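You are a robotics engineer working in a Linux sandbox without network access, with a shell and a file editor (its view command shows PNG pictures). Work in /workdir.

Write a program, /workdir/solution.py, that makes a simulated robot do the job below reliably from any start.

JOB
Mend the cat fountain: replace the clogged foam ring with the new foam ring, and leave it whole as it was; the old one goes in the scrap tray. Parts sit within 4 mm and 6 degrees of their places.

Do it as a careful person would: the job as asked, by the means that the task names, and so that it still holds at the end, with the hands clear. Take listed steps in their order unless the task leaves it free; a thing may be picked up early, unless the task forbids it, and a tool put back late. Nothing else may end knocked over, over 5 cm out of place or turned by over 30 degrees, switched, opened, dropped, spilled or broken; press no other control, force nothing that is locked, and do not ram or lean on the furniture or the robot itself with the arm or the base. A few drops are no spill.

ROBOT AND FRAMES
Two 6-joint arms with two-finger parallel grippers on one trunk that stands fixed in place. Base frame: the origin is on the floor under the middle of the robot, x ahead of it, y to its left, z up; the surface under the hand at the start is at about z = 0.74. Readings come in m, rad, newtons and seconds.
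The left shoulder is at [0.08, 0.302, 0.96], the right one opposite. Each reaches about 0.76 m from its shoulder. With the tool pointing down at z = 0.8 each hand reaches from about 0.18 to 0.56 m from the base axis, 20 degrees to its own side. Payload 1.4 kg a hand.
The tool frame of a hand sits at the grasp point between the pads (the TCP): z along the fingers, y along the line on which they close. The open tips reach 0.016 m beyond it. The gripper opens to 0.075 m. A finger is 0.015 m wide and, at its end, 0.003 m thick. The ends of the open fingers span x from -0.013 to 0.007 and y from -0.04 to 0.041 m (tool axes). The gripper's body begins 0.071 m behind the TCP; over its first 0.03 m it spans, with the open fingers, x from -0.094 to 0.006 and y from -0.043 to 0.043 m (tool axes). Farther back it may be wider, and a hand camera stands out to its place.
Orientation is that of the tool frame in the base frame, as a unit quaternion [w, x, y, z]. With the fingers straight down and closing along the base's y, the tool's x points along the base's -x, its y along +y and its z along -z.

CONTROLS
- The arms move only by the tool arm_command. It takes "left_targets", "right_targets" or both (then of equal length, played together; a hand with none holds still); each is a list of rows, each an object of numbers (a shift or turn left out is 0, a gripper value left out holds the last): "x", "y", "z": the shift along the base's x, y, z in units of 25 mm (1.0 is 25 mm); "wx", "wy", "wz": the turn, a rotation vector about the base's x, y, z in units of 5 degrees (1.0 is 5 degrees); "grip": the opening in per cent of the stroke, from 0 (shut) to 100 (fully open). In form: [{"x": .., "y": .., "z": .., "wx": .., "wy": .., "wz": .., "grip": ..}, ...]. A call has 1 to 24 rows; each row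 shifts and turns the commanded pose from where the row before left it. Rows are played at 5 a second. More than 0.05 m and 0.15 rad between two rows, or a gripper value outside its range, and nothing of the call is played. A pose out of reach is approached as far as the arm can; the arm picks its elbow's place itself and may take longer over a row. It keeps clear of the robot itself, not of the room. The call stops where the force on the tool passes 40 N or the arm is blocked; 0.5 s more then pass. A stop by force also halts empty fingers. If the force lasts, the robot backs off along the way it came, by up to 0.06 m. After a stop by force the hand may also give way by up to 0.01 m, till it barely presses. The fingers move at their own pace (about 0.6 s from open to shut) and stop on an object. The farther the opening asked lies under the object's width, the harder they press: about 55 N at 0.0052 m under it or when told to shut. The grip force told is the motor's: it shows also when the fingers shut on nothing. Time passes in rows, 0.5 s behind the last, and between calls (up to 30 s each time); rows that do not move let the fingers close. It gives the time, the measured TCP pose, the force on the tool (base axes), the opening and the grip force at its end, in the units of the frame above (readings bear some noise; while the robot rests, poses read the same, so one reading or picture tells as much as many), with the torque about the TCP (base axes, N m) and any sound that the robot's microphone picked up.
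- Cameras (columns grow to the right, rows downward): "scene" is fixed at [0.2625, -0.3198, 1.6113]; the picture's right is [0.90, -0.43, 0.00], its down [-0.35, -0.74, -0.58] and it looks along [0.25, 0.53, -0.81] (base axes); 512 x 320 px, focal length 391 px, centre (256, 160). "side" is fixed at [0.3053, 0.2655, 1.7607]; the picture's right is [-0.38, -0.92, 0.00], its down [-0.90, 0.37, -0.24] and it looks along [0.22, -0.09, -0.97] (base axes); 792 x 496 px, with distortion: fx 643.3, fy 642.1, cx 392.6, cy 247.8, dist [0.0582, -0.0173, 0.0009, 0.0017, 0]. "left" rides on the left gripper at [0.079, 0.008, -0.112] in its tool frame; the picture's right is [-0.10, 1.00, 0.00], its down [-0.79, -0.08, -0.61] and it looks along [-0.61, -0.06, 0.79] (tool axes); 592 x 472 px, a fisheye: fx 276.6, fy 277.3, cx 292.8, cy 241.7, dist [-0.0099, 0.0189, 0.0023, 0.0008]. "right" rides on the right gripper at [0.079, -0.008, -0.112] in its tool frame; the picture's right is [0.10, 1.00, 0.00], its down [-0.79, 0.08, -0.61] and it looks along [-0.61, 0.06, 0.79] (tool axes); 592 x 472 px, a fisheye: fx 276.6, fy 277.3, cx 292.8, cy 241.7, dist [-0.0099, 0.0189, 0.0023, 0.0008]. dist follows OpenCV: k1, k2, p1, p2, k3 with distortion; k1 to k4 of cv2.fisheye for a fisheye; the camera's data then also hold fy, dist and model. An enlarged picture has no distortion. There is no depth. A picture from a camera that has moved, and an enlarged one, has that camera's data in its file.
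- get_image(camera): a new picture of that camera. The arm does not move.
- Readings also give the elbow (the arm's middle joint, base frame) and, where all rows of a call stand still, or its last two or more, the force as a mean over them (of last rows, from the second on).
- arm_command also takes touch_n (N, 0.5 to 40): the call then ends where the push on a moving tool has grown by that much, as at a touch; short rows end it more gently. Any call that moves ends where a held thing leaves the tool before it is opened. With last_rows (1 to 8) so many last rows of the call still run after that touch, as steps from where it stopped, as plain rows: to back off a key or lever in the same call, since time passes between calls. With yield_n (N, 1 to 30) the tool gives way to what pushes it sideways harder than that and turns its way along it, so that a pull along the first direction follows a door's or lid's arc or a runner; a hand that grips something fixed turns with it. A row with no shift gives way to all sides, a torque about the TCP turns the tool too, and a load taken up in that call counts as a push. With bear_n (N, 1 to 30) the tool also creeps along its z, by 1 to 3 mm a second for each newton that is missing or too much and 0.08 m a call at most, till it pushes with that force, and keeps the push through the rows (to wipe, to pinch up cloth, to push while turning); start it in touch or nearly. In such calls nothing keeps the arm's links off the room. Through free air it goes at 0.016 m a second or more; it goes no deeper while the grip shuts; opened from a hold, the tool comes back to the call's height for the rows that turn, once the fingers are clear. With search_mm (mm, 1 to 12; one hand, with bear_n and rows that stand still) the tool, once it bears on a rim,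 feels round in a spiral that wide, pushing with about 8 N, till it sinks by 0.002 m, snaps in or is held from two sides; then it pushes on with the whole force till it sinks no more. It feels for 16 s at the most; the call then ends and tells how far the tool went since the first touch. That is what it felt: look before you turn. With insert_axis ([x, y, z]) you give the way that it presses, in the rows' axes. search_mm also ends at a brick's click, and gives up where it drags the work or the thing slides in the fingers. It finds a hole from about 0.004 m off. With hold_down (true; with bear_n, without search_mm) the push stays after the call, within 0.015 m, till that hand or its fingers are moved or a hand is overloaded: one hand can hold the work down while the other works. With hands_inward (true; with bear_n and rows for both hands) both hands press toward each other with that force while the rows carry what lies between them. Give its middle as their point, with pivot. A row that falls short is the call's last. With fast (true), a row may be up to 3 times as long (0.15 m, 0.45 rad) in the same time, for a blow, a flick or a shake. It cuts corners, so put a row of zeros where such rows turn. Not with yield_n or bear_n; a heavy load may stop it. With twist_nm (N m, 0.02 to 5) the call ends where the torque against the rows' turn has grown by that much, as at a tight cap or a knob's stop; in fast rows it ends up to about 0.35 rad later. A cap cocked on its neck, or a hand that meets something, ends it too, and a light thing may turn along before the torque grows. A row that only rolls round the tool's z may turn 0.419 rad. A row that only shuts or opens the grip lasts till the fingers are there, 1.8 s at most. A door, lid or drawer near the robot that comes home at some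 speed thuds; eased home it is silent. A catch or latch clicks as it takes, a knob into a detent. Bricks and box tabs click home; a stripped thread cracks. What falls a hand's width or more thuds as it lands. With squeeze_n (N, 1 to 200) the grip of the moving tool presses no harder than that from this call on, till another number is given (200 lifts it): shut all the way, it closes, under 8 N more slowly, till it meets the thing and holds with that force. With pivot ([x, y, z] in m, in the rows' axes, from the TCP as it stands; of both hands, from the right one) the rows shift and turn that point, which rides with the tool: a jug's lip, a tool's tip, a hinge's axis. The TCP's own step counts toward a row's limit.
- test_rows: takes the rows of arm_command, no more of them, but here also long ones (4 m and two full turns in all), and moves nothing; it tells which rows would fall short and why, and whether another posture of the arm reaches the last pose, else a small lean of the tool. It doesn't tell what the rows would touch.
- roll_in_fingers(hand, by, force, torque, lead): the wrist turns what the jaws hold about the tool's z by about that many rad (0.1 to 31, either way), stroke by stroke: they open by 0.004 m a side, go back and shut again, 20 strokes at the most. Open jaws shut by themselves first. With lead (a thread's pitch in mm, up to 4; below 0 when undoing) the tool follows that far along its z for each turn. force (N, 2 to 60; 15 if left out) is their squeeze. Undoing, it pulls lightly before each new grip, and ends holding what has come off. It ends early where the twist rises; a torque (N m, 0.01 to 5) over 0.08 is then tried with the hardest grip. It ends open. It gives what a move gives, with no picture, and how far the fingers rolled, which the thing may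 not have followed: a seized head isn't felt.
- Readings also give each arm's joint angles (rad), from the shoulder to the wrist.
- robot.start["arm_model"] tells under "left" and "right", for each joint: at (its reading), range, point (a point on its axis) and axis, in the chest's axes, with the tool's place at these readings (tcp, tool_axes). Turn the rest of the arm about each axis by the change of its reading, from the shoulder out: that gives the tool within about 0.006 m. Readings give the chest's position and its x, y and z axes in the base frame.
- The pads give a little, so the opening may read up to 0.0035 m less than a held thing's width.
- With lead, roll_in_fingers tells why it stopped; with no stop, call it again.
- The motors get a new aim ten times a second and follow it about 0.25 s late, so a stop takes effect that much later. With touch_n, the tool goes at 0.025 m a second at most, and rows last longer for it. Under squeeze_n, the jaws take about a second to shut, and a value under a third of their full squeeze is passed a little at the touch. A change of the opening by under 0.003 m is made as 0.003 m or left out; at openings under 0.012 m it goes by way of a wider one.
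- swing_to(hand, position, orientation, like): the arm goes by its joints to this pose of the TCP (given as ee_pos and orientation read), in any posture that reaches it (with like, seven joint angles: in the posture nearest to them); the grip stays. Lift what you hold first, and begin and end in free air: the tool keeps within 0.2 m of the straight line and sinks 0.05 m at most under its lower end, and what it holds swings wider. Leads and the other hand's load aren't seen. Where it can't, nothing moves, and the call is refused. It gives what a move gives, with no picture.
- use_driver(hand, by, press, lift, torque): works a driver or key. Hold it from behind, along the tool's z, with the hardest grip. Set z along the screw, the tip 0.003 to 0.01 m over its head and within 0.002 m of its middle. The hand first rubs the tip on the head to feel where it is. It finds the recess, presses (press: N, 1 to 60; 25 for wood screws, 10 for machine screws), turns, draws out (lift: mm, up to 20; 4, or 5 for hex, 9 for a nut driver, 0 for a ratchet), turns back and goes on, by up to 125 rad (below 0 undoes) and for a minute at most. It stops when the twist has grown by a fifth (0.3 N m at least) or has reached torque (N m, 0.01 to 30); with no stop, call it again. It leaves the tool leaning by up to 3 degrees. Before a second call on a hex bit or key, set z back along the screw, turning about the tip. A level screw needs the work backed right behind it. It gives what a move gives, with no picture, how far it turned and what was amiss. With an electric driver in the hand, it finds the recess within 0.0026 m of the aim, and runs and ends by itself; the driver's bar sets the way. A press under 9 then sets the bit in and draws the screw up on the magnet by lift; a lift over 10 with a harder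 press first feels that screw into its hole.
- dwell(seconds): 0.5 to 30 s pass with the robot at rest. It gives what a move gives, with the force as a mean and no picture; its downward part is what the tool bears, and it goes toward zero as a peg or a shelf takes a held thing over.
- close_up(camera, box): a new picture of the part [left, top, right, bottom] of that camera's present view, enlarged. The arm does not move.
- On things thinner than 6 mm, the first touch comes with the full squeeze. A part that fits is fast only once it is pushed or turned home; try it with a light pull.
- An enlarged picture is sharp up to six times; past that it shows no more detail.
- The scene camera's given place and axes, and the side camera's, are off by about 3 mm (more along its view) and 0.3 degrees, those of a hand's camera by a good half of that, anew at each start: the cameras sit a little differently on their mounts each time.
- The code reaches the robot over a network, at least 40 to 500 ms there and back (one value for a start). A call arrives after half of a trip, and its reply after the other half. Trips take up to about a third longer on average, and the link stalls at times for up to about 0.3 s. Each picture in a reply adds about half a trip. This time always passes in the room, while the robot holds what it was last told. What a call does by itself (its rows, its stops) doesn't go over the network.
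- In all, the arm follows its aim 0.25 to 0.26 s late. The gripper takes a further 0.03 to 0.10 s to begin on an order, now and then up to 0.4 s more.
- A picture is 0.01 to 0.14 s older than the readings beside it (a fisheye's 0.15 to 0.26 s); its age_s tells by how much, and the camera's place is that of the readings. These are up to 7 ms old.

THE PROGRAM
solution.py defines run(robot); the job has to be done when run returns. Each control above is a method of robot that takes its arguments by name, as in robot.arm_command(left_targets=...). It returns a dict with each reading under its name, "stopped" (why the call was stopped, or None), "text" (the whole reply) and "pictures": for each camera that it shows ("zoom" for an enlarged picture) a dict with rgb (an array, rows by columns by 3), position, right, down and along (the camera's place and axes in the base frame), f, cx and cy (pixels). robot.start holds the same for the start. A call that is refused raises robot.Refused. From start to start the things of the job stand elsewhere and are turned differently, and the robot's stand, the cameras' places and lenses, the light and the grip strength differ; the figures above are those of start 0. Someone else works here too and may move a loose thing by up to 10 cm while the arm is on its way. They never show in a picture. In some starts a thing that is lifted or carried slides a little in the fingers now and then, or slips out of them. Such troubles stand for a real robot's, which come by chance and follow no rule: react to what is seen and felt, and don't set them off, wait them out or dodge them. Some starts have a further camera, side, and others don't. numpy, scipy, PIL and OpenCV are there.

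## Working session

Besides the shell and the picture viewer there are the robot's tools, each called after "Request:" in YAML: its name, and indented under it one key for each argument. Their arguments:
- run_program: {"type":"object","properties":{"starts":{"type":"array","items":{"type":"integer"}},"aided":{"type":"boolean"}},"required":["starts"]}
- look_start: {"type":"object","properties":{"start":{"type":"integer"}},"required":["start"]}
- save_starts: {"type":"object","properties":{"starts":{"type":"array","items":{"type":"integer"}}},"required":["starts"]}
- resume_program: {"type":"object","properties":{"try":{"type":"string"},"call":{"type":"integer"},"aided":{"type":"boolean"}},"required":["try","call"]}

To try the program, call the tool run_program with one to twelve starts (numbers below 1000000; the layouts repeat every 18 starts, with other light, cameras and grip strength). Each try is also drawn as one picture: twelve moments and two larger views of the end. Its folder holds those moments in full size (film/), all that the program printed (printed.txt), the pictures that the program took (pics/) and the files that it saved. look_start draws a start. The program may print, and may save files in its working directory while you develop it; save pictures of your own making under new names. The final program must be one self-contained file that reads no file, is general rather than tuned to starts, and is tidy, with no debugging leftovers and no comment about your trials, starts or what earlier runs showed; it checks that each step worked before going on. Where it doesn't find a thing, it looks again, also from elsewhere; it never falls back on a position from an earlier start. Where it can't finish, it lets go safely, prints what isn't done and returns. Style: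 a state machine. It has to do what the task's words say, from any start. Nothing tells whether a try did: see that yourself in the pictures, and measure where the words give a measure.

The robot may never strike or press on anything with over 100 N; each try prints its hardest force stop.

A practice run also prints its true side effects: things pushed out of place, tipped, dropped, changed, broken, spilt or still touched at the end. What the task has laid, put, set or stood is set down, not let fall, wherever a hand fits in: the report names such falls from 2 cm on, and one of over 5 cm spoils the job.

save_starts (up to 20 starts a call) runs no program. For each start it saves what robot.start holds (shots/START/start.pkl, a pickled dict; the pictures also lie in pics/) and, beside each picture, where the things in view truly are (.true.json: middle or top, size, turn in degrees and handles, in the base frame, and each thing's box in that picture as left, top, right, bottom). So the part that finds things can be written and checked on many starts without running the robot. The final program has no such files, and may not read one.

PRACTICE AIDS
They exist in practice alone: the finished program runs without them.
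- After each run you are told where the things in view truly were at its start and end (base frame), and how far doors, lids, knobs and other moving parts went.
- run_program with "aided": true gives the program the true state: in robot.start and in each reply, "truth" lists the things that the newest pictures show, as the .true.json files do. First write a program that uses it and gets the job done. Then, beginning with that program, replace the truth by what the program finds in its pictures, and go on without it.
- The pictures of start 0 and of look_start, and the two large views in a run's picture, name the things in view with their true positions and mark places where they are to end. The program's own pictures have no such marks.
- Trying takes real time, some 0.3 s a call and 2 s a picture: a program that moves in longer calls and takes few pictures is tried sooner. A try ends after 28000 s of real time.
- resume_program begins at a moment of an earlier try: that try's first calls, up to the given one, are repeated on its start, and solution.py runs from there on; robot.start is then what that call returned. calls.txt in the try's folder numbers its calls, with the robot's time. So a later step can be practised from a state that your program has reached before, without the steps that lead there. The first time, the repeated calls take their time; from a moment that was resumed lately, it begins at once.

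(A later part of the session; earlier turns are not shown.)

```bash
cd /workdir && cat src/c_view.py
```

```text
# ---------------------------------------------------------------- pictures and edge fitting

class View:
    """A picture, its lens and the camera's pose in the base frame."""

    def __init__(self, picture):
        self.lens = {k: v for k, v in picture.items() if k != 'rgb'}
        self.rgb = np.ascontiguousarray(picture['rgb'])
        u, _, vt = np.linalg.svd(np.array([picture[k] for k in ('right', 'down', 'along')], float).T)
        self.pose = frame(u @ vt, picture['position'])
        self.height, self.width = self.rgb.shape[:2]
        self.lab = cv2.GaussianBlur(cv2.cvtColor(self.rgb.astype(np.float32) / 255, cv2.COLOR_RGB2Lab), (0, 0), 1.0)
        self.gx = cv2.Sobel(self.lab, cv2.CV_32F, 1, 0, scale=1 / 8)
        self.gy = cv2.Sobel(self.lab, cv2.CV_32F, 0, 1, scale=1 / 8)
        self.screens, self.edge_maps = [], []

    @property
    def eye(self):
        return self.pose[:3, 3]

    def reduced(self, scale):
        """The same view in a smaller picture."""
        lens = {k: v * scale if k in ('f', 'fy', 'cx', 'cy') else v for k, v in self.lens.items()}
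        view = View(dict(lens, rgb=cv2.resize(self.rgb, None, fx=scale, fy=scale, interpolation=cv2.INTER_AREA)))
        view.pose, view.screens = self.pose, self.screens
        return view

    def project(self, points):
        return project(self.lens, self.pose, points)

    def inside(self, pixels, margin=4):
        return np.all((pixels > margin) & (pixels < np.array([self.width, self.height]) - 1 - margin), axis=-1)

    def sees(self, points):
        """Which points lie in the picture, with no known thing in front of them."""
        seen = self.inside(self.project(points))
        for screen in self.screens:
            seen &= ~screen(points, self.eye)
        return seen

    def edge_strength(self, pixels, normals, offsets):
        """The colour step along each normal, at each offset from each pixel."""
        tangents = np.c_[normals[:, 1], -normals[:, 0]]
        across = along = 0
        for k in (-2, 0, 2):
            at = pixels[:, None] + offsets[None, :, None] * normals[:, None] + k * tangents[:, None]
            gx, gy = sample(self.gx, at), sample(self.gy, at)
            across = across + gx * normals[:, 0, None, None] + gy * normals[:, 1, None, None]
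            along = along + gx * tangents[:, 0, None, None] + gy * tangents[:, 1, None, None]
        return np.maximum(lengths(across) - lengths(along), 0) / 3

    def nearest_edges(self, pixels, normals, width):
        """For each pixel the offset to the likeliest edge within width, and its clarity (0 to 1)."""
        offsets = np.arange(-width - 1, width + 1.01, 0.5)
        s = self.edge_strength(pixels, normals, offsets)
        middle = s[:, 1:-1]
        clarity = ((middle > s[:, :-2]) & (middle >= s[:, 2:])) * middle / (middle + 1.0)
        j = (clarity * np.exp(-0.5 * (offsets[1:-1] / (0.7 * width)) ** 2)).argmax(1)
        i = np.arange(len(j))
        bend = np.minimum(s[i, j] - 2 * s[i, j + 1] + s[i, j + 2], -1e-6)
        return offsets[j + 1] + np.clip(0.25 * (s[i, j] - s[i, j + 2]) / bend, -0.25, 0.25), clarity[i, j]

    def oriented_edges(self):
        """Half-size maps of edge clarity, one for each of twelve directions; copies of the view share them."""
        if not self.edge_maps:
            steps = [lengths(self.gx * np.cos(a) + self.gy * np.sin(a))
                     for a in np.arange(12, dtype=np.float32) * np.float32(np.pi / 12)]
            for across, along in zip(steps, steps[6:] + steps[:6]):
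                step = np.maximum(across - 1.5 * along, 0)
                self.edge_maps.append(cv2.dilate(step / (step + 1), np.ones((3, 3)))[::2, ::2])
        return self.edge_maps


def project(lens, pose, points):
    """Pixel indices (column, row) of base-frame points."""
    p = (np.atleast_2d(points) - pose[:3, 3]) @ pose[:3, :3]
    if lens.get('model') == 'fisheye':
        r = np.hypot(p[:, 0], p[:, 1])
        theta = np.arctan2(r, p[:, 2])
        gain = theta * np.polyval(np.r_[np.asarray(lens['dist'])[::-1], 1], theta ** 2) / np.maximum(r, 1e-12)
        x, y = p[:, 0] * gain, p[:, 1] * gain
    else:
        depth = np.maximum(p[:, 2], 1e-4)
        x, y = p[:, 0] / depth, p[:, 1] / depth
        if 'dist' in lens:
            k1, k2, p1, p2, k3 = lens['dist']
            r2 = np.minimum(x * x + y * y, 1.5)
            gain = 1 + r2 * (k1 + r2 * (k2 + r2 * k3))
            x, y = x * gain + 2 * p1 * x * y + p2 * (r2 + 2 * x * x), y * gain + p1 * (r2 + 2 * y * y) + 2 * p2 * x * y
    return np.c_[lens['cx'] - 0.5 + lens['f'] * x, lens['cy'] - 0.5 + lens.get('fy', lens['f']) * y]


def sample(image, pixels):
    pixels = np.clip(pixels, -9, 9999).astype(np.float32)
    return cv2.remap(image, pixels[..., 0], pixels[..., 1], cv2.INTER_LINEAR, borderMode=cv2.BORDER_CONSTANT)


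def behind_solids(solids, points, eye, skin=3e-4):
    """Which points are hidden from the eye by hollow cylinders that stand on the z axis."""
    ray = eye - points
    rise = np.where(abs(ray[:, 2]) < 1e-9, 1e-9, ray[:, 2])
    nearest = -(points[:, :2] * ray[:, :2]).sum(1) / ((ray[:, :2] ** 2).sum(1) + 1e-12)
    hidden = np.zeros(len(points), bool)
    for inner, outer, foot, top in solids:
        a, b = (foot + skin - points[:, 2]) / rise, (top - skin - points[:, 2]) / rise
        first, last = np.maximum(np.minimum(a, b), 0), np.minimum(np.maximum(a, b), 1)
        r0, r1, least = (lengths(points[:, :2] + t[:, None] * ray[:, :2])
                         for t in (first, last, np.clip(nearest, first, last)))
        hidden |= (last > first) & (least < outer - skin) & (np.maximum(r0, r1) > inner + skin)
    return hidden


def shape_screen(shape, pose, skin=-0.001):
    """A test for what a shape hides."""
    back = inverse(pose)
    return lambda points, eye: behind_solids(shape.solids, carry(back, points), carry(back, eye), skin)


def gripper_screen(tool, opening):
    """A test for what the fingers and the gripper's body hide."""
    half, back = opening / 2, inverse(tool)
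    hulls = [np.array([[1, 0, 0, 0.008], [0, 0, 1, 0.018], [-1, 0, 0.72, 0.019], [0, -side, 0, 0.001 - half],
                       [0, side, 0.33, half + 0.0105], [0, 0, -1, 0.08]]) for side in (1, -1)]
    hulls.append(np.array([[1, 0, 0, 0.01], [-1, 0, 0, 0.1], [0, 1, 0, 0.06], [0, -1, 0, 0.06],
                           [0, 0, 1, -0.052], [0, 0, -1, 0.25]]))

    def hides(points, eye):
        points = carry(back, points)
        ray = carry(back, eye) - points
        hidden = np.zeros(len(points), bool)
        for hull in hulls:
            slope = ray @ hull[:, :3].T
            t = (hull[:, 3] - points @ hull[:, :3].T) / np.where(abs(slope) < 1e-12, 1e-12, slope)
            hidden |= np.where(slope < 0, t, 0).max(1).clip(0) < np.where(slope >= 0, t, 1).min(1).clip(None, 1)
        return hidden
    return hides


def outline(view, shape, pose, spacing=5):
    """The shape's visible edge points: their places, their pixels and their normals in the picture."""
    eye = carry(inverse(pose), view.eye)
    step = spacing * norm(eye) / view.lens['f']
    points, tangents = [], []
    for radius, height in shape.circles:
        points.append(circle(radius, height, int(np.clip(2 * np.pi * radius / step, 20, 400))))
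        tangents.append(np.cross(UP, points[-1]) / radius)
    for radius, foot, top in shape.walls:
        if norm(eye[:2]) > 1.1 * radius:
            count = max(2, int((top - foot) / step))
            z = foot + (top - foot) * (np.arange(count) + 0.5) / count
            for a in bearing(eye) + np.array([1, -1]) * np.arccos(radius / norm(eye[:2])):
                points.append(np.c_[0 * z + radius * np.cos(a), 0 * z + radius * np.sin(a), z])
                tangents.append(np.tile(UP, (count, 1)))
    if shape.rim:
        rim, outward = (a[::max(1, round(step / RIM_STEP))] for a in (shape.rim.points, shape.rim.outward))
        facing = ((eye - rim) * outward).sum(1) > 0
        for height, in_sight in ((shape.rim.top, eye[2] > shape.rim.top), (shape.rim.foot, eye[2] < shape.rim.foot)):
            points.append(rim[facing | in_sight] + height * UP)
            tangents.append(np.cross(UP, outward[facing | in_sight]))
    points, tangents = np.vstack(points), np.vstack(tangents) @ pose[:3, :3].T
    seen = ~behind_solids(shape.solids, points, eye)
    points = carry(pose, points)
    seen &= view.sees(points)
    return (points[seen],) + pixel_normals(view, points[seen], tangents[seen])


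def pixel_normals(view, points, tangents):
    pixels = view.project(points)
    along = unit(view.project(points + 1e-4 * tangents) - pixels)
    return pixels, np.c_[-along[:, 1], along[:, 0]]


def robust_step(view, points, pixels, normals, motions, width, prior, pull):
    """The mix of the motions that best lays the points on edges; also the match's score and weight."""
    offset, clarity = view.nearest_edges(pixels, normals, width)
    slope = np.stack([((view.project(points + 1e-5 * m) - pixels) * normals).sum(1) / 1e-5 for m in motions], 1)
    step = np.zeros(len(motions))
    for scale in (width / 2, width / 3, width / 4, width / 4):
        weight = 0.5 * (clarity / (1 + ((offset - slope @ step) / scale) ** 2)) ** 2
        information = slope.T @ (weight[:, None] * slope)
        step = np.linalg.solve(information + prior, slope.T @ (weight * offset) + prior @ pull)
    return step, float(np.mean(clarity * np.exp(-0.5 * (offset - slope @ step) ** 2))), information


@dataclass
class Fit:
    pose: np.ndarray
    score: float = 0.0
    points: int = 0
    information: np.ndarray = None


def refine(view, shape, pose, expected, slack, widths=(6, 4, 3, 2, 2)):
    """Slide and tilt a pose onto the picture's edges; slack is how far (m, m, m, rad) it may be from expected."""
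    prior = np.diag(np.r_[slack, slack[3], 0.3] ** -2.0)
    for width in widths:
        points, pixels, normals = outline(view, shape, pose)
        if len(points) < 15:
            return Fit(pose)
        centre = pose[:3, 3]
        axes = np.vstack([unit(expected[:3, :2].T), pose[:3, 2] * bool(shape.rim)])
        motions = [*np.eye(3), *(np.cross(axis, points - centre) for axis in axes)]
        pull = np.r_[expected[:3, 3] - centre, axes[:2] @ np.cross(pose[:3, 2], expected[:3, 2]), 0]
        step, score, information = robust_step(view, points, pixels, normals, motions, width, prior, pull)
        pose = shifted(about(centre, turn(step[3:] @ axes)) @ pose, step[:3])
    return Fit(pose, score, len(points), information[:5, :5])


def candidates(view, shape, pose, reach, scales):
    """Fits near a pose, by sliding the shape's outline over the picture by up to reach (m); the best first."""
    ray = carry(pose, shape.middle) - view.eye
    span = int(np.clip(reach * view.lens['f'] / norm(ray) / 2, 2, 90))
    maps = [np.pad(m, span + 1) for m in view.oriented_edges()]
    found = []
    for scale in scales:
        trial = shifted(pose, (scale - 1) * ray)
        _, pixels, normals = outline(view, shape, trial)
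        if len(pixels) < 15:
            continue
        votes = np.zeros((2 * span + 1, 2 * span + 1), np.float32)
        directions = np.round(np.arctan2(normals[:, 1], normals[:, 0]) / np.pi * 12).astype(int) % 12
        for (x, y), direction in zip(np.round(pixels / 2).astype(int) + 1, directions):
            votes += maps[direction][y:y + 2 * span + 1, x:x + 2 * span + 1]
        centre = view.eye + scale * ray
        slope = (view.project(centre + 1e-5 * np.cross(np.eye(3), scale * ray)) - view.project(centre)).T / 1e-5
        peaks = sorted(zip(*np.nonzero(votes == cv2.dilate(votes, np.ones((5, 5))))), key=lambda p: -votes[p])
        for y, x in peaks[:2]:
            swing = turn(np.linalg.pinv(slope, 1e-3) @ (2 * np.array([x - span, y - span])))
            found.append(Fit(about(view.eye, swing) @ trial, votes[y, x] / len(pixels), len(pixels)))
    return sorted(found, key=lambda fit: -fit.score)


def locate(view, shape, expected, reach, slack):
    """The best fit of a shape within reach of where it is expected."""
    spread = min(2.5 * slack[2] / norm(expected[:3, 3] - view.eye), 0.09)
    scales = 1 + np.arange(-int(spread / 0.022), int(spread / 0.022) + 1) * 0.022
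    starts = [expected] + [fit.pose for fit in candidates(view, shape, expected, reach, scales)[:5]]
    if shape is DAISY.shape:
        starts = [start @ frame(turn(k * EIGHTH / 4 * UP)) for start in starts[:4] for k in (0, -1, 1, 2)]
    return max((refine(view, shape, start, expected, slack) for start in starts), key=lambda fit: fit.score)


def hunt(view, shape, guesses, reach, depth):
    """The best fits of a shape that is turned as one of the guesses, within reach aside and depth along the view."""
    distance = norm(guesses[0][:3, 3] - view.eye)
    coarse = view.reduced(min(40 * distance / (shape.radius * view.lens['f']), 1))
    scales = 1 + 0.05 * np.arange(-round(depth / distance / 0.05), round(depth / distance / 0.05) + 1)
    slack = np.array([0.01, 0.01, 0.008, 0.2])
    fits = [fit for guess in guesses for fit in candidates(coarse, shape, guess, reach, scales)[:2]]
    fits = [refine(coarse, shape, fit.pose, fit.pose, slack, (3, 2, 2)) for fit in weightiest(fits, 60)]
    return weightiest([locate(view, shape, fit.pose, 0.004, slack / 2) for fit in weightiest(fits, 8)], 8)


def confirmed(views, shape, pose):
    """The fit of a shape near a pose, scored in all the views together."""
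    fits = [locate(view, shape, pose, 0.008, np.array([0.006, 0.006, 0.005, 0.08])) for view in views]
    points = sum(fit.points for fit in fits)
    return Fit(weightiest(fits, 1)[0].pose, sum(fit.score * fit.points for fit in fits) / max(points, 250), points)


def weightiest(fits, count):
    """The fits that explain most: a high score on many points."""
    return sorted(fits, key=lambda fit: -(fit.score - 0.15) * np.sqrt(fit.points))[:count]


def finger_offset(view, tool):
    """How far, in tool axes, the hand camera sits from its given place, from the open fingers' outline."""
    edges = [np.linspace(a, b, 5, endpoint=False) * [1, side, 1]
             for line in FINGER_OUTLINE for a, b in zip(line[:-1], line[1:]) for side in (1, -1)]
    points = carry(tool, np.vstack(edges))
    tangents = np.vstack([np.tile(unit(e[1] - e[0]), (len(e), 1)) for e in edges]) @ tool[:3, :3].T
    best = (0.0, np.zeros(3))
    for start in np.vstack([np.zeros(3), 0.003 * np.eye(3), -0.003 * np.eye(3)]):
        shift = start
        for width in (8, 5, 3, 2, 2):
            pixels, normals = pixel_normals(view, points + shift, tangents)
            step, score, _ = robust_step(view, points + shift, pixels, normals, np.eye(3), width,
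                                         np.eye(3) / 0.003 ** 2, -shift)
            shift = shift + step
        best = max(best, (score, -shift @ tool[:3, :3]), key=lambda b: b[0])
    return best
```

```bash
cd /workdir && cat src/d_arm.py src/e_bench.py
```

```text
# ---------------------------------------------------------------- the arms

JOINTS = [0, 1, 3, 4, 5, 6]
STIFFNESS = np.array([80.0, 80, 80, 10, 10, 10])  # N m per rad
STICTION = 0.013  # how far a command runs ahead before the tool changes from rising to sinking
LEAST_ELBOW = 0.5  # a straighter arm moves in jerks


class Trouble(Exception):
    """A step did not go as it should."""


class Stuck(Trouble):
    """The hand does not come up."""


class Missing(Trouble):
    """A thing is not where it was."""

    def __init__(self, thing):
        super().__init__(f'the {thing.name} is not found')
        self.thing = thing


class Link:
    """The robot, its latest readings and the sounds it has heard."""

    def __init__(self, robot):
        self.robot = robot
        self.readings = dict(robot.start)
        self.sounds = ''

    def call(self, name, **arguments):
        try:
            reply = getattr(self.robot, name)(**arguments)
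        except self.robot.Refused as refusal:
            raise Trouble(f'{name} was refused: {refusal}') from refusal
        self.readings.update(reply)
        self.sounds += ''.join(line for line in reply['text'].splitlines() if line.startswith('heard'))
        return reply


class Arm:
    """One arm. Poses are true ones: the readings, corrected by the calibrated joint errors."""

    def __init__(self, link, side):
        self.link, self.side = link, side
        start = link.robot.start
        model = start['arm_model'][side]
        chest = frame(np.array(start['chest axes'], float).T, start['chest position'])
        self.axes = unit(np.array(model['axis'])[JOINTS]) @ chest[:3, :3].T
        self.points = carry(chest, np.array(model['point'])[JOINTS])
        self.rest = np.array(model['at'])[JOINTS]
        self.limits = np.array(model['range'])[JOINTS].T
        self.tool_at_rest = chest @ frame(Rotation.from_matrix(np.array(model['tool_axes']).T).as_matrix(), model['tcp'])
        self.shoulder = self.points[0]
        self.span = lengths(np.diff(self.points[1:5], axis=0)).sum()
        self.wrist = carry(inverse(self.tool_at_rest), self.points[4])
        self.errors = np.zeros(9)  # six joint offsets, and the sag of the three joints that bear weight
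        self.lens = {k: v for k, v in start['pictures'][side].items() if k != 'rgb'}
        first = View(start['pictures'][side])
        self.mount = inverse(self.read_pose) @ first.pose
        score, offset = finger_offset(first, self.read_pose)
        self.mount_error = offset if score > 0.5 else np.zeros(3)

    def reading(self, name):
        return self.link.readings[f'{self.side}_{name}']

    @property
    def joints(self):
        return np.array(self.reading('joint angles'))[JOINTS]

    @property
    def opening(self):
        return self.reading('opening')

    @property
    def push(self):
        """How hard the tool pushes down, friction included."""
        return self.reading('ft_force')[2]

    @property
    def read_pose(self):
        w, x, y, z = self.reading('orientation')
        return frame(Rotation.from_quat([x, y, z, w]).as_matrix(), self.reading('ee_pos'))

    @property
    def pose(self):
        return self.correction(self.joints) @ self.read_pose

    def chain(self, joints):
        """The tool's pose and each joint's axis and place."""
        pose, axes, points = np.eye(4), [], []
        for axis, point, angle in zip(self.axes, self.points, joints - self.rest):
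            axes.append(pose[:3, :3] @ axis)
            points.append(carry(pose, point))
            pose = pose @ about(point, turn(axis * angle))
        return pose @ self.tool_at_rest, np.array(axes), np.array(points)

    def correction(self, joints, errors=None):
        """The motion from the tool's read pose to its true one."""
        errors = self.errors if errors is None else errors
        tool, axes, points = self.chain(joints)
        hand = carry(tool, [-0.044, 0, -0.13])
        masses = np.array([(points[1] + points[2]) / 2, (points[2] + points[3]) / 2, hand])
        angles = errors[:6].copy()
        for k in range(3):
            load = np.cross(masses[k:] - points[k + 1], -UP).sum(0) @ axes[k + 1]
            angles[k + 1] += errors[6 + k] * load
        return self.chain(joints + angles)[0] @ inverse(tool)

    def solve(self, pose, seed=None):
        """Joint angles for a read pose, and whether they reach it."""
        joints = self.joints if seed is None else seed
        for _ in range(40):
            tool, axes, points = self.chain(joints)
            miss = np.r_[pose[:3, 3] - tool[:3, 3], 0.3 * rotvec(pose[:3, :3] @ tool[:3, :3].T)]
            if norm(miss) < 1e-4:
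                return joints, True
            slope = np.c_[np.cross(axes, tool[:3, 3] - points), 0.3 * axes].T
            step = np.linalg.solve(slope.T @ slope + 1e-5 * np.eye(6), slope.T @ miss)
            joints = np.clip(joints + step / max(1, 2.5 * abs(step).max()), *self.limits)
        return joints, False

    def to_read(self, pose):
        """What the readings show when the tool truly is at this pose, or as near it as a bent elbow allows."""
        for short in np.arange(0, 0.1, 0.003):
            joints, near = self.joints, shifted(pose, -short * ahead(self.heading_to(pose[:3, 3])))
            for _ in range(2):
                joints, _ = self.solve(inverse(self.correction(joints)) @ near, joints)
            if joints[2] > LEAST_ELBOW:
                break
        return inverse(self.correction(joints)) @ near

    def heading_to(self, point):
        return bearing(point[:2] - self.shoulder[:2])

    def reaches(self, pose, spare):
        """Whether the arm gets to a pose, and spare (m) beyond it, well within its joints' ranges."""
        heading = self.heading_to(pose[:3, 3])
        if norm(carry(pose, self.wrist) - self.points[1]) > self.span + 0.05:
            return False
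        joints = np.array([-heading, 0.5, 1.5, 0.7, np.pi / 2, 0])
        for trial in (pose, shifted(pose, spare * ahead(heading))):
            joints, reached = self.solve(inverse(self.correction(joints)) @ trial, joints)
            if not (reached and joints[2] > LEAST_ELBOW and abs(joints - self.limits).min() > 0.1):
                return False
        return True

    def play(self, rows):
        """Play rows of (shift, rotation vector)."""
        rows = [dict(zip(('x', 'y', 'z', 'wx', 'wy', 'wz'), map(float, np.r_[shift / 0.025, np.degrees(spin) / 5])))
                for shift, spin in rows]
        for first in range(0, len(rows), 24):
            opening = self.opening
            reply = self.link.call('arm_command', **{f'{self.side}_targets': rows[first:first + 24]})
            if reply['stopped']:
                raise Trouble(reply['stopped'])
            if opening - self.opening > 0.006:
                raise Trouble('the fingers have lost their hold')

    def move(self, *waypoints, step=0.03):
        """Go through the waypoints in straight lines."""
        poses = [self.read_pose, *map(self.to_read, waypoints)]
        self.play([row for a, b in zip(poses, poses[1:]) for row in rows_between(a, b, step)])

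    def settle(self, pose, tolerance, tries=8):
        """Go to a pose and work off what the soft joints leave; height and tilt count for less."""
        for _ in range(tries):
            shift, spin = difference(self.pose, pose)
            if max(norm(shift[:2]), abs(shift[2]) / 2, norm(spin) * 0.07) < tolerance:
                return True
            self.move(pose)
        return False

    def lower(self, pose, step, firmness=1.0, play=0.0):
        """Sink along the plumb line through a pose, down to it or lightly onto what is in the way.

        The tool counts as held up once it pushes, or once its command has run well ahead of it.
        It may stray from the line by play (m). Gives the height that is left.
        """
        left, lead, slack = self.pose[2, 3] - pose[2, 3], np.zeros((2, 3)), STICTION
        while left > 0.0007:
            aim = shifted(pose, (left - np.clip(left - 0.012, 0.003, step)) * UP)
            shift, spin = difference(self.pose, aim)
            if max(norm(shift[:2]), norm(spin) * 0.07) < play:
                aim = shifted(self.pose, shift[2] * UP)
            self.move(aim)
            left, behind = self.pose[2, 3] - pose[2, 3], np.array(difference(self.pose, aim))
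            lead, slack = (lead + behind, slack) if behind[0, 2] < 0.4 * shift[2] else (0 * lead, 0)
            if -lead[0, 2] > 0.01 * firmness + slack or lead.any() and self.push > 4.5 * firmness:
                self.play([-lead / 2] * 2)
                break
        return left

    def lift(self, height, step=0.01):
        """Rise along the plumb line, unless something holds the tool down."""
        start, risen, lead = self.pose, 0, np.zeros((2, 3))
        while risen < height - 0.003:
            if lead[0, 2] > STICTION + 0.03 or -self.push > 12:
                self.play([-lead / 3] * 3)
                raise Stuck('something holds the hand down')
            aim = shifted(start, min(risen + step, height + 0.002) * UP)
            self.move(aim)
            risen, lead = self.pose[2, 3] - start[2, 3], lead + difference(self.pose, aim)

    def bent(self, joints, force):
        """The pose to command so that the fingertips press with this force."""
        tool, axes, points = self.chain(joints)
        return self.chain(joints + np.cross(axes, carry(tool, FINGERTIP) - points) @ force / STIFFNESS)[0]

    def grip(self, opening, **options):
        row = {'grip': float(np.clip(100 * opening / FULL_OPENING, 0, 100))}
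        self.link.call('arm_command', **{f'{self.side}_targets': [row]}, **options)

    def shoot(self, tool='get_image', key=None, **arguments):
        picture = self.link.call(tool, camera=self.side, **arguments)['pictures'][key or self.side]
        return Shot(self, View(picture), self.joints, self.read_pose, self.opening)

    def close_up(self, points, margin):
        """An enlarged picture of these points and margin (m) around them."""
        camera = self.pose @ self.mount
        pixels = project(self.lens, camera, points)
        pad = margin * self.lens['f'] / norm(points.mean(0) - camera[:3, 3])
        middle, half = (pixels.min(0) + pixels.max(0)) / 2, np.clip(np.ptp(pixels, axis=0).max() / 2 + pad, 55, 170)
        size = 2 * np.array([self.lens['cx'], self.lens['cy']]) - 16
        low = np.clip(middle - half, 0, size - 2 * half)
        return self.shoot('close_up', 'zoom', box=[int(v) for v in (*low, *(low + 2 * half))])


def rows_between(first, last, step):
    shift, spin = difference(first, last)
    count = int(np.ceil(max(norm(shift) / step, norm(spin) / 0.1, 1)))
    return [(shift / count, spin / count)] * count


@dataclass
class Shot:
    """A hand camera's picture, with the readings it was taken at."""
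    arm: Arm
    as_read: View
    joints: np.ndarray
    read_pose: np.ndarray
    opening: float

    @property
    def view(self):
        """The picture, placed by the arm's present calibration."""
        correction = self.arm.correction(self.joints)
        tool, view = correction @ self.read_pose, copy(self.as_read)
        view.pose = shifted(correction @ view.pose, tool[:3, :3] @ self.arm.mount_error)
        view.screens = [gripper_screen(tool, self.opening)]
        return view


class Calibration:
    """A Kalman filter over both arms' joint errors, the bench's height and the places of the things."""

    def __init__(self, arms, names, bench):
        self.arms = arms
        self.slots = {name: slice(19 + 2 * i, 21 + 2 * i) for i, name in enumerate(names)}
        arm_spread = np.r_[np.radians([0.7, 1.0, 1.0, 3.0, 2.0, 4.0]), 0.015, 0.02, 0.05]
        self.state = np.r_[np.zeros(18), bench, np.zeros(2 * len(names))]
        self.covariance = np.diag(np.r_[arm_spread, arm_spread, 0.003, np.ones(2 * len(names))] ** 2)

    @property
    def bench(self):
        return float(self.state[18])

    def place(self, name):
        return np.r_[self.state[self.slots[name]], self.bench]

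    def set_place(self, name, place, spread):
        slot = self.slots[name]
        self.state[slot] = place[:2]
        self.covariance[slot, :] = self.covariance[:, slot] = 0
        self.covariance[slot, slot] = spread ** 2 * np.eye(2)

    def update(self, shot, name, fit):
        """Learn from a fit of a thing that stands on the bench; gives whether it was credible, and its pose."""
        arm, joints = shot.arm, shot.joints
        own = slice(9 * self.arms.index(arm), 9 * self.arms.index(arm) + 9)
        self.covariance[self.slots[name], self.slots[name]] += 0.0005 ** 2 * np.eye(2)
        as_read = inverse(arm.correction(joints)) @ fit.pose

        def mismatch(state):
            pose = arm.correction(joints, state[own]) @ as_read
            return np.r_[pose[:3, 3] - np.r_[state[self.slots[name]], state[18]], -pose[1, 2], pose[0, 2]]

        noise = 4 * np.linalg.inv(fit.information + np.diag([1e3] * 3 + [30] * 2))
        noise += np.diag([0.001, 0.001, 0.001, 0.005, 0.005]) ** 2
        used = np.r_[own, 18, self.slots[name]]
        state = self.state
        for _ in range(2):
            miss = mismatch(state)
            slope = np.zeros((5, len(state)))
            for i in used:
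                slope[:, i] = (mismatch(state + 1e-6 * (np.arange(len(state)) == i)) - miss) / 1e-6
            spread = slope @ self.covariance @ slope.T + noise
            gain = self.covariance @ slope.T @ np.linalg.inv(spread)
            surprise = miss + slope @ (self.state - state)
            state = self.state - gain @ surprise
        credible = surprise @ np.linalg.solve(spread, surprise) < 6 ** 2
        if credible:
            self.state, self.covariance = state, self.covariance - gain @ spread @ gain.T
            for i, each in enumerate(self.arms):
                each.errors = state[9 * i:9 * i + 9]
        return credible, arm.correction(joints) @ as_read


# ---------------------------------------------------------------- the bench from above

CELL = 0.005
CORNER = np.array([0.1, -0.6])
CELLS = np.stack(np.meshgrid(np.arange(160), np.arange(300), indexing='ij'), -1) * CELL + CORNER
UNKNOWN_HEIGHT = 0.1  # taken for things that are no part of the job


def cell_points(height):
    return np.c_[CELLS.reshape(-1, 2), np.full(CELLS[..., 0].size, height)]


def cell_value(grid, points):
    cells = np.round((np.asarray(points)[..., :2] - CORNER) / CELL).astype(int).clip(0, np.array(grid.shape) - 1)
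    return grid[cells[..., 0], cells[..., 1]]


def disc(centre, radius):
    return lengths(CELLS - centre[:2]) <= radius


def distance_to(mask):
    return cv2.distanceTransform(np.uint8(~mask), cv2.DIST_L2, 5) * CELL


def tones(view, points):
    """Redness, blueness and lightness at these points, as logarithms."""
    rgb = np.log(cv2.GaussianBlur(view.rgb.astype(np.float32), (0, 0), 1.0) + 4)
    red, green, blue = sample(rgb, view.project(points).reshape(-1, 1, 2) if len(points) < 30000
                              else view.project(points).reshape(CELLS.shape)).reshape(-1, 3).T
    return np.c_[red - green, blue - green, green]


def wood_tone(view, bench):
    """The tone of the bench: the commonest warm one in front of the robot."""
    points = cell_points(bench)[::7]
    points = points[(abs(points[:, 0] - 0.48) < 0.2) & (abs(points[:, 1] - 0.15) < 0.45)]
    points = points[view.sees(points)]
    if len(points) < 30:
        return None
    found = tones(view, points)
    warmth = found[:, 0] - found[:, 1]
    tone = np.median(found[warmth >= np.median(warmth)], axis=0)
    for _ in range(4):
        miss = lengths((found - tone) / [0.08, 0.13, 0.6])
        tone = found[miss <= max(1, np.quantile(miss, 0.1))].mean(0)
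    return tone


def colour_map(view, colour, bench, height=0.0):
    """Which cells show a colour at that height over the bench, and which are seen at all."""
    points, wood = cell_points(bench + height), wood_tone(view, bench)
    if wood is None:
        return np.zeros(CELLS.shape[:2], bool), np.zeros(CELLS.shape[:2], bool)
    red, blue, light = (tones(view, points) - wood).T
    is_wood = (np.hypot(red / 0.1, blue / 0.17) < 1) & (light > -0.7) & (light < 0.5)
    shows = {'wood': is_wood,
             'grey': ~is_wood & (red < 0) & (red > -0.45) & (blue > 0.1),
             'dark': (light < -0.35) & (abs(red) < 0.25) & (blue < 0.25),
             'yellow': (blue < -0.35) & (red < 0.25),
             'red': red > 0.45}[colour]
    steep = unit(view.eye - points)[:, 2] > 0.3
    seen = (view.sees(points) & steep).reshape(CELLS.shape[:2])
    return shows.reshape(seen.shape) & seen, seen


def patch_map(view, colour, radius, bench, height):
    """For each cell, how well a patch of that colour and size, set in other colours, matches there."""
    shows = np.float32(colour_map(view, colour, bench, height)[0])
    span = int((radius + 0.025) / CELL)
    apart = np.hypot(*np.mgrid[-span:span + 1, -span:span + 1]) * CELL
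    inner, outer = apart <= radius, (apart > radius + CELL) & (apart <= radius + 0.025)
    return cv2.filter2D(shows, -1, inner / inner.sum() - outer / outer.sum())


def peaks_of(match, radius, bench, least):
    """The places of the four best matches."""
    span = int((radius + 0.03) / CELL)
    peaks = np.argwhere((match == cv2.dilate(match, np.ones((span, span)))) & (match > least))
    return [np.r_[CELLS[i, j], bench] for i, j in sorted(peaks, key=lambda p: -match[p[0], p[1]])[:4]]


def tray_poses(view, bench):
    """Poses of the red patches that are about as large as the scrap tray."""
    red = np.uint8(colour_map(view, 'red', bench, 0.003)[0] & colour_map(view, 'red', bench, 0.023)[0])
    red = cv2.morphologyEx(red, cv2.MORPH_CLOSE, np.ones((3, 3)))
    for contour in cv2.findContours(red, cv2.RETR_EXTERNAL, cv2.CHAIN_APPROX_NONE)[0]:
        middle, size, angle = cv2.minAreaRect(np.ascontiguousarray(contour[:, 0, ::-1]))
        if abs((np.sort(size) + 0.5) * CELL - TRAY_SIZE).max() < 0.03:
            for quarter in (0, np.pi / 2):
                yield upright(np.r_[np.array(middle) * CELL + CORNER, bench], np.radians(angle) + quarter)


def sightings(views, shape, colour, bench, height):
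    """Places where a shape may stand, as (place, {view's number: fit}); those that most views agree on first."""
    groups = []
    for number, view in enumerate(views):
        if shape is TRAY.shape:
            guesses = tray_poses(view, bench)
        else:
            guesses = map(upright, peaks_of(patch_map(view, colour, shape.radius, bench, height), shape.radius, bench, 0.15))
        for guess in guesses:
            fit, place = locate(view, shape, guess, 0.025, np.array([0.02, 0.02, 0.012, 0.07])), guess[:3, 3]
            if fit.score > 0.3:
                group = next((fits for first, fits in groups if norm(first - place) < 0.06), None)
                if group is None:
                    groups.append((place, {number: fit}))
                elif number not in group or group[number].score < fit.score:
                    group[number] = fit
    return sorted(groups, key=lambda group: -sum(fit.score - 0.25 for fit in group[1].values()))


class BenchMap:
    """Where the bench is bare, and where things stand that are no part of the job."""

    def __init__(self, views, bench, known):
        votes = sum(np.uint8(colour_map(view, 'wood', bench)[0]) for view in views)
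        bare = cv2.morphologyEx(np.uint8(votes >= 2), cv2.MORPH_CLOSE, np.ones((3, 3)))
        broad = cv2.morphologyEx(bare, cv2.MORPH_OPEN, np.ones((9, 9)))
        _, labels, stats, _ = cv2.connectedComponentsWithStats(broad)
        if len(stats) < 2:
            raise Trouble('no bare bench is in view')
        largest = np.uint8(labels == 1 + stats[1:, cv2.CC_STAT_AREA].argmax())
        top = cv2.fillConvexPoly(np.zeros_like(bare), cv2.convexHull(cv2.findNonZero(largest)), 1) > 0
        bare = (bare > 0) & top
        for centre, radius, _ in known:
            bare |= top & disc(centre, radius + 0.02)
        self.room = distance_to(~bare)
        self.gap = distance_to(cv2.morphologyEx(np.uint8(top & ~bare), cv2.MORPH_OPEN, np.ones((4, 4))) > 0)
```

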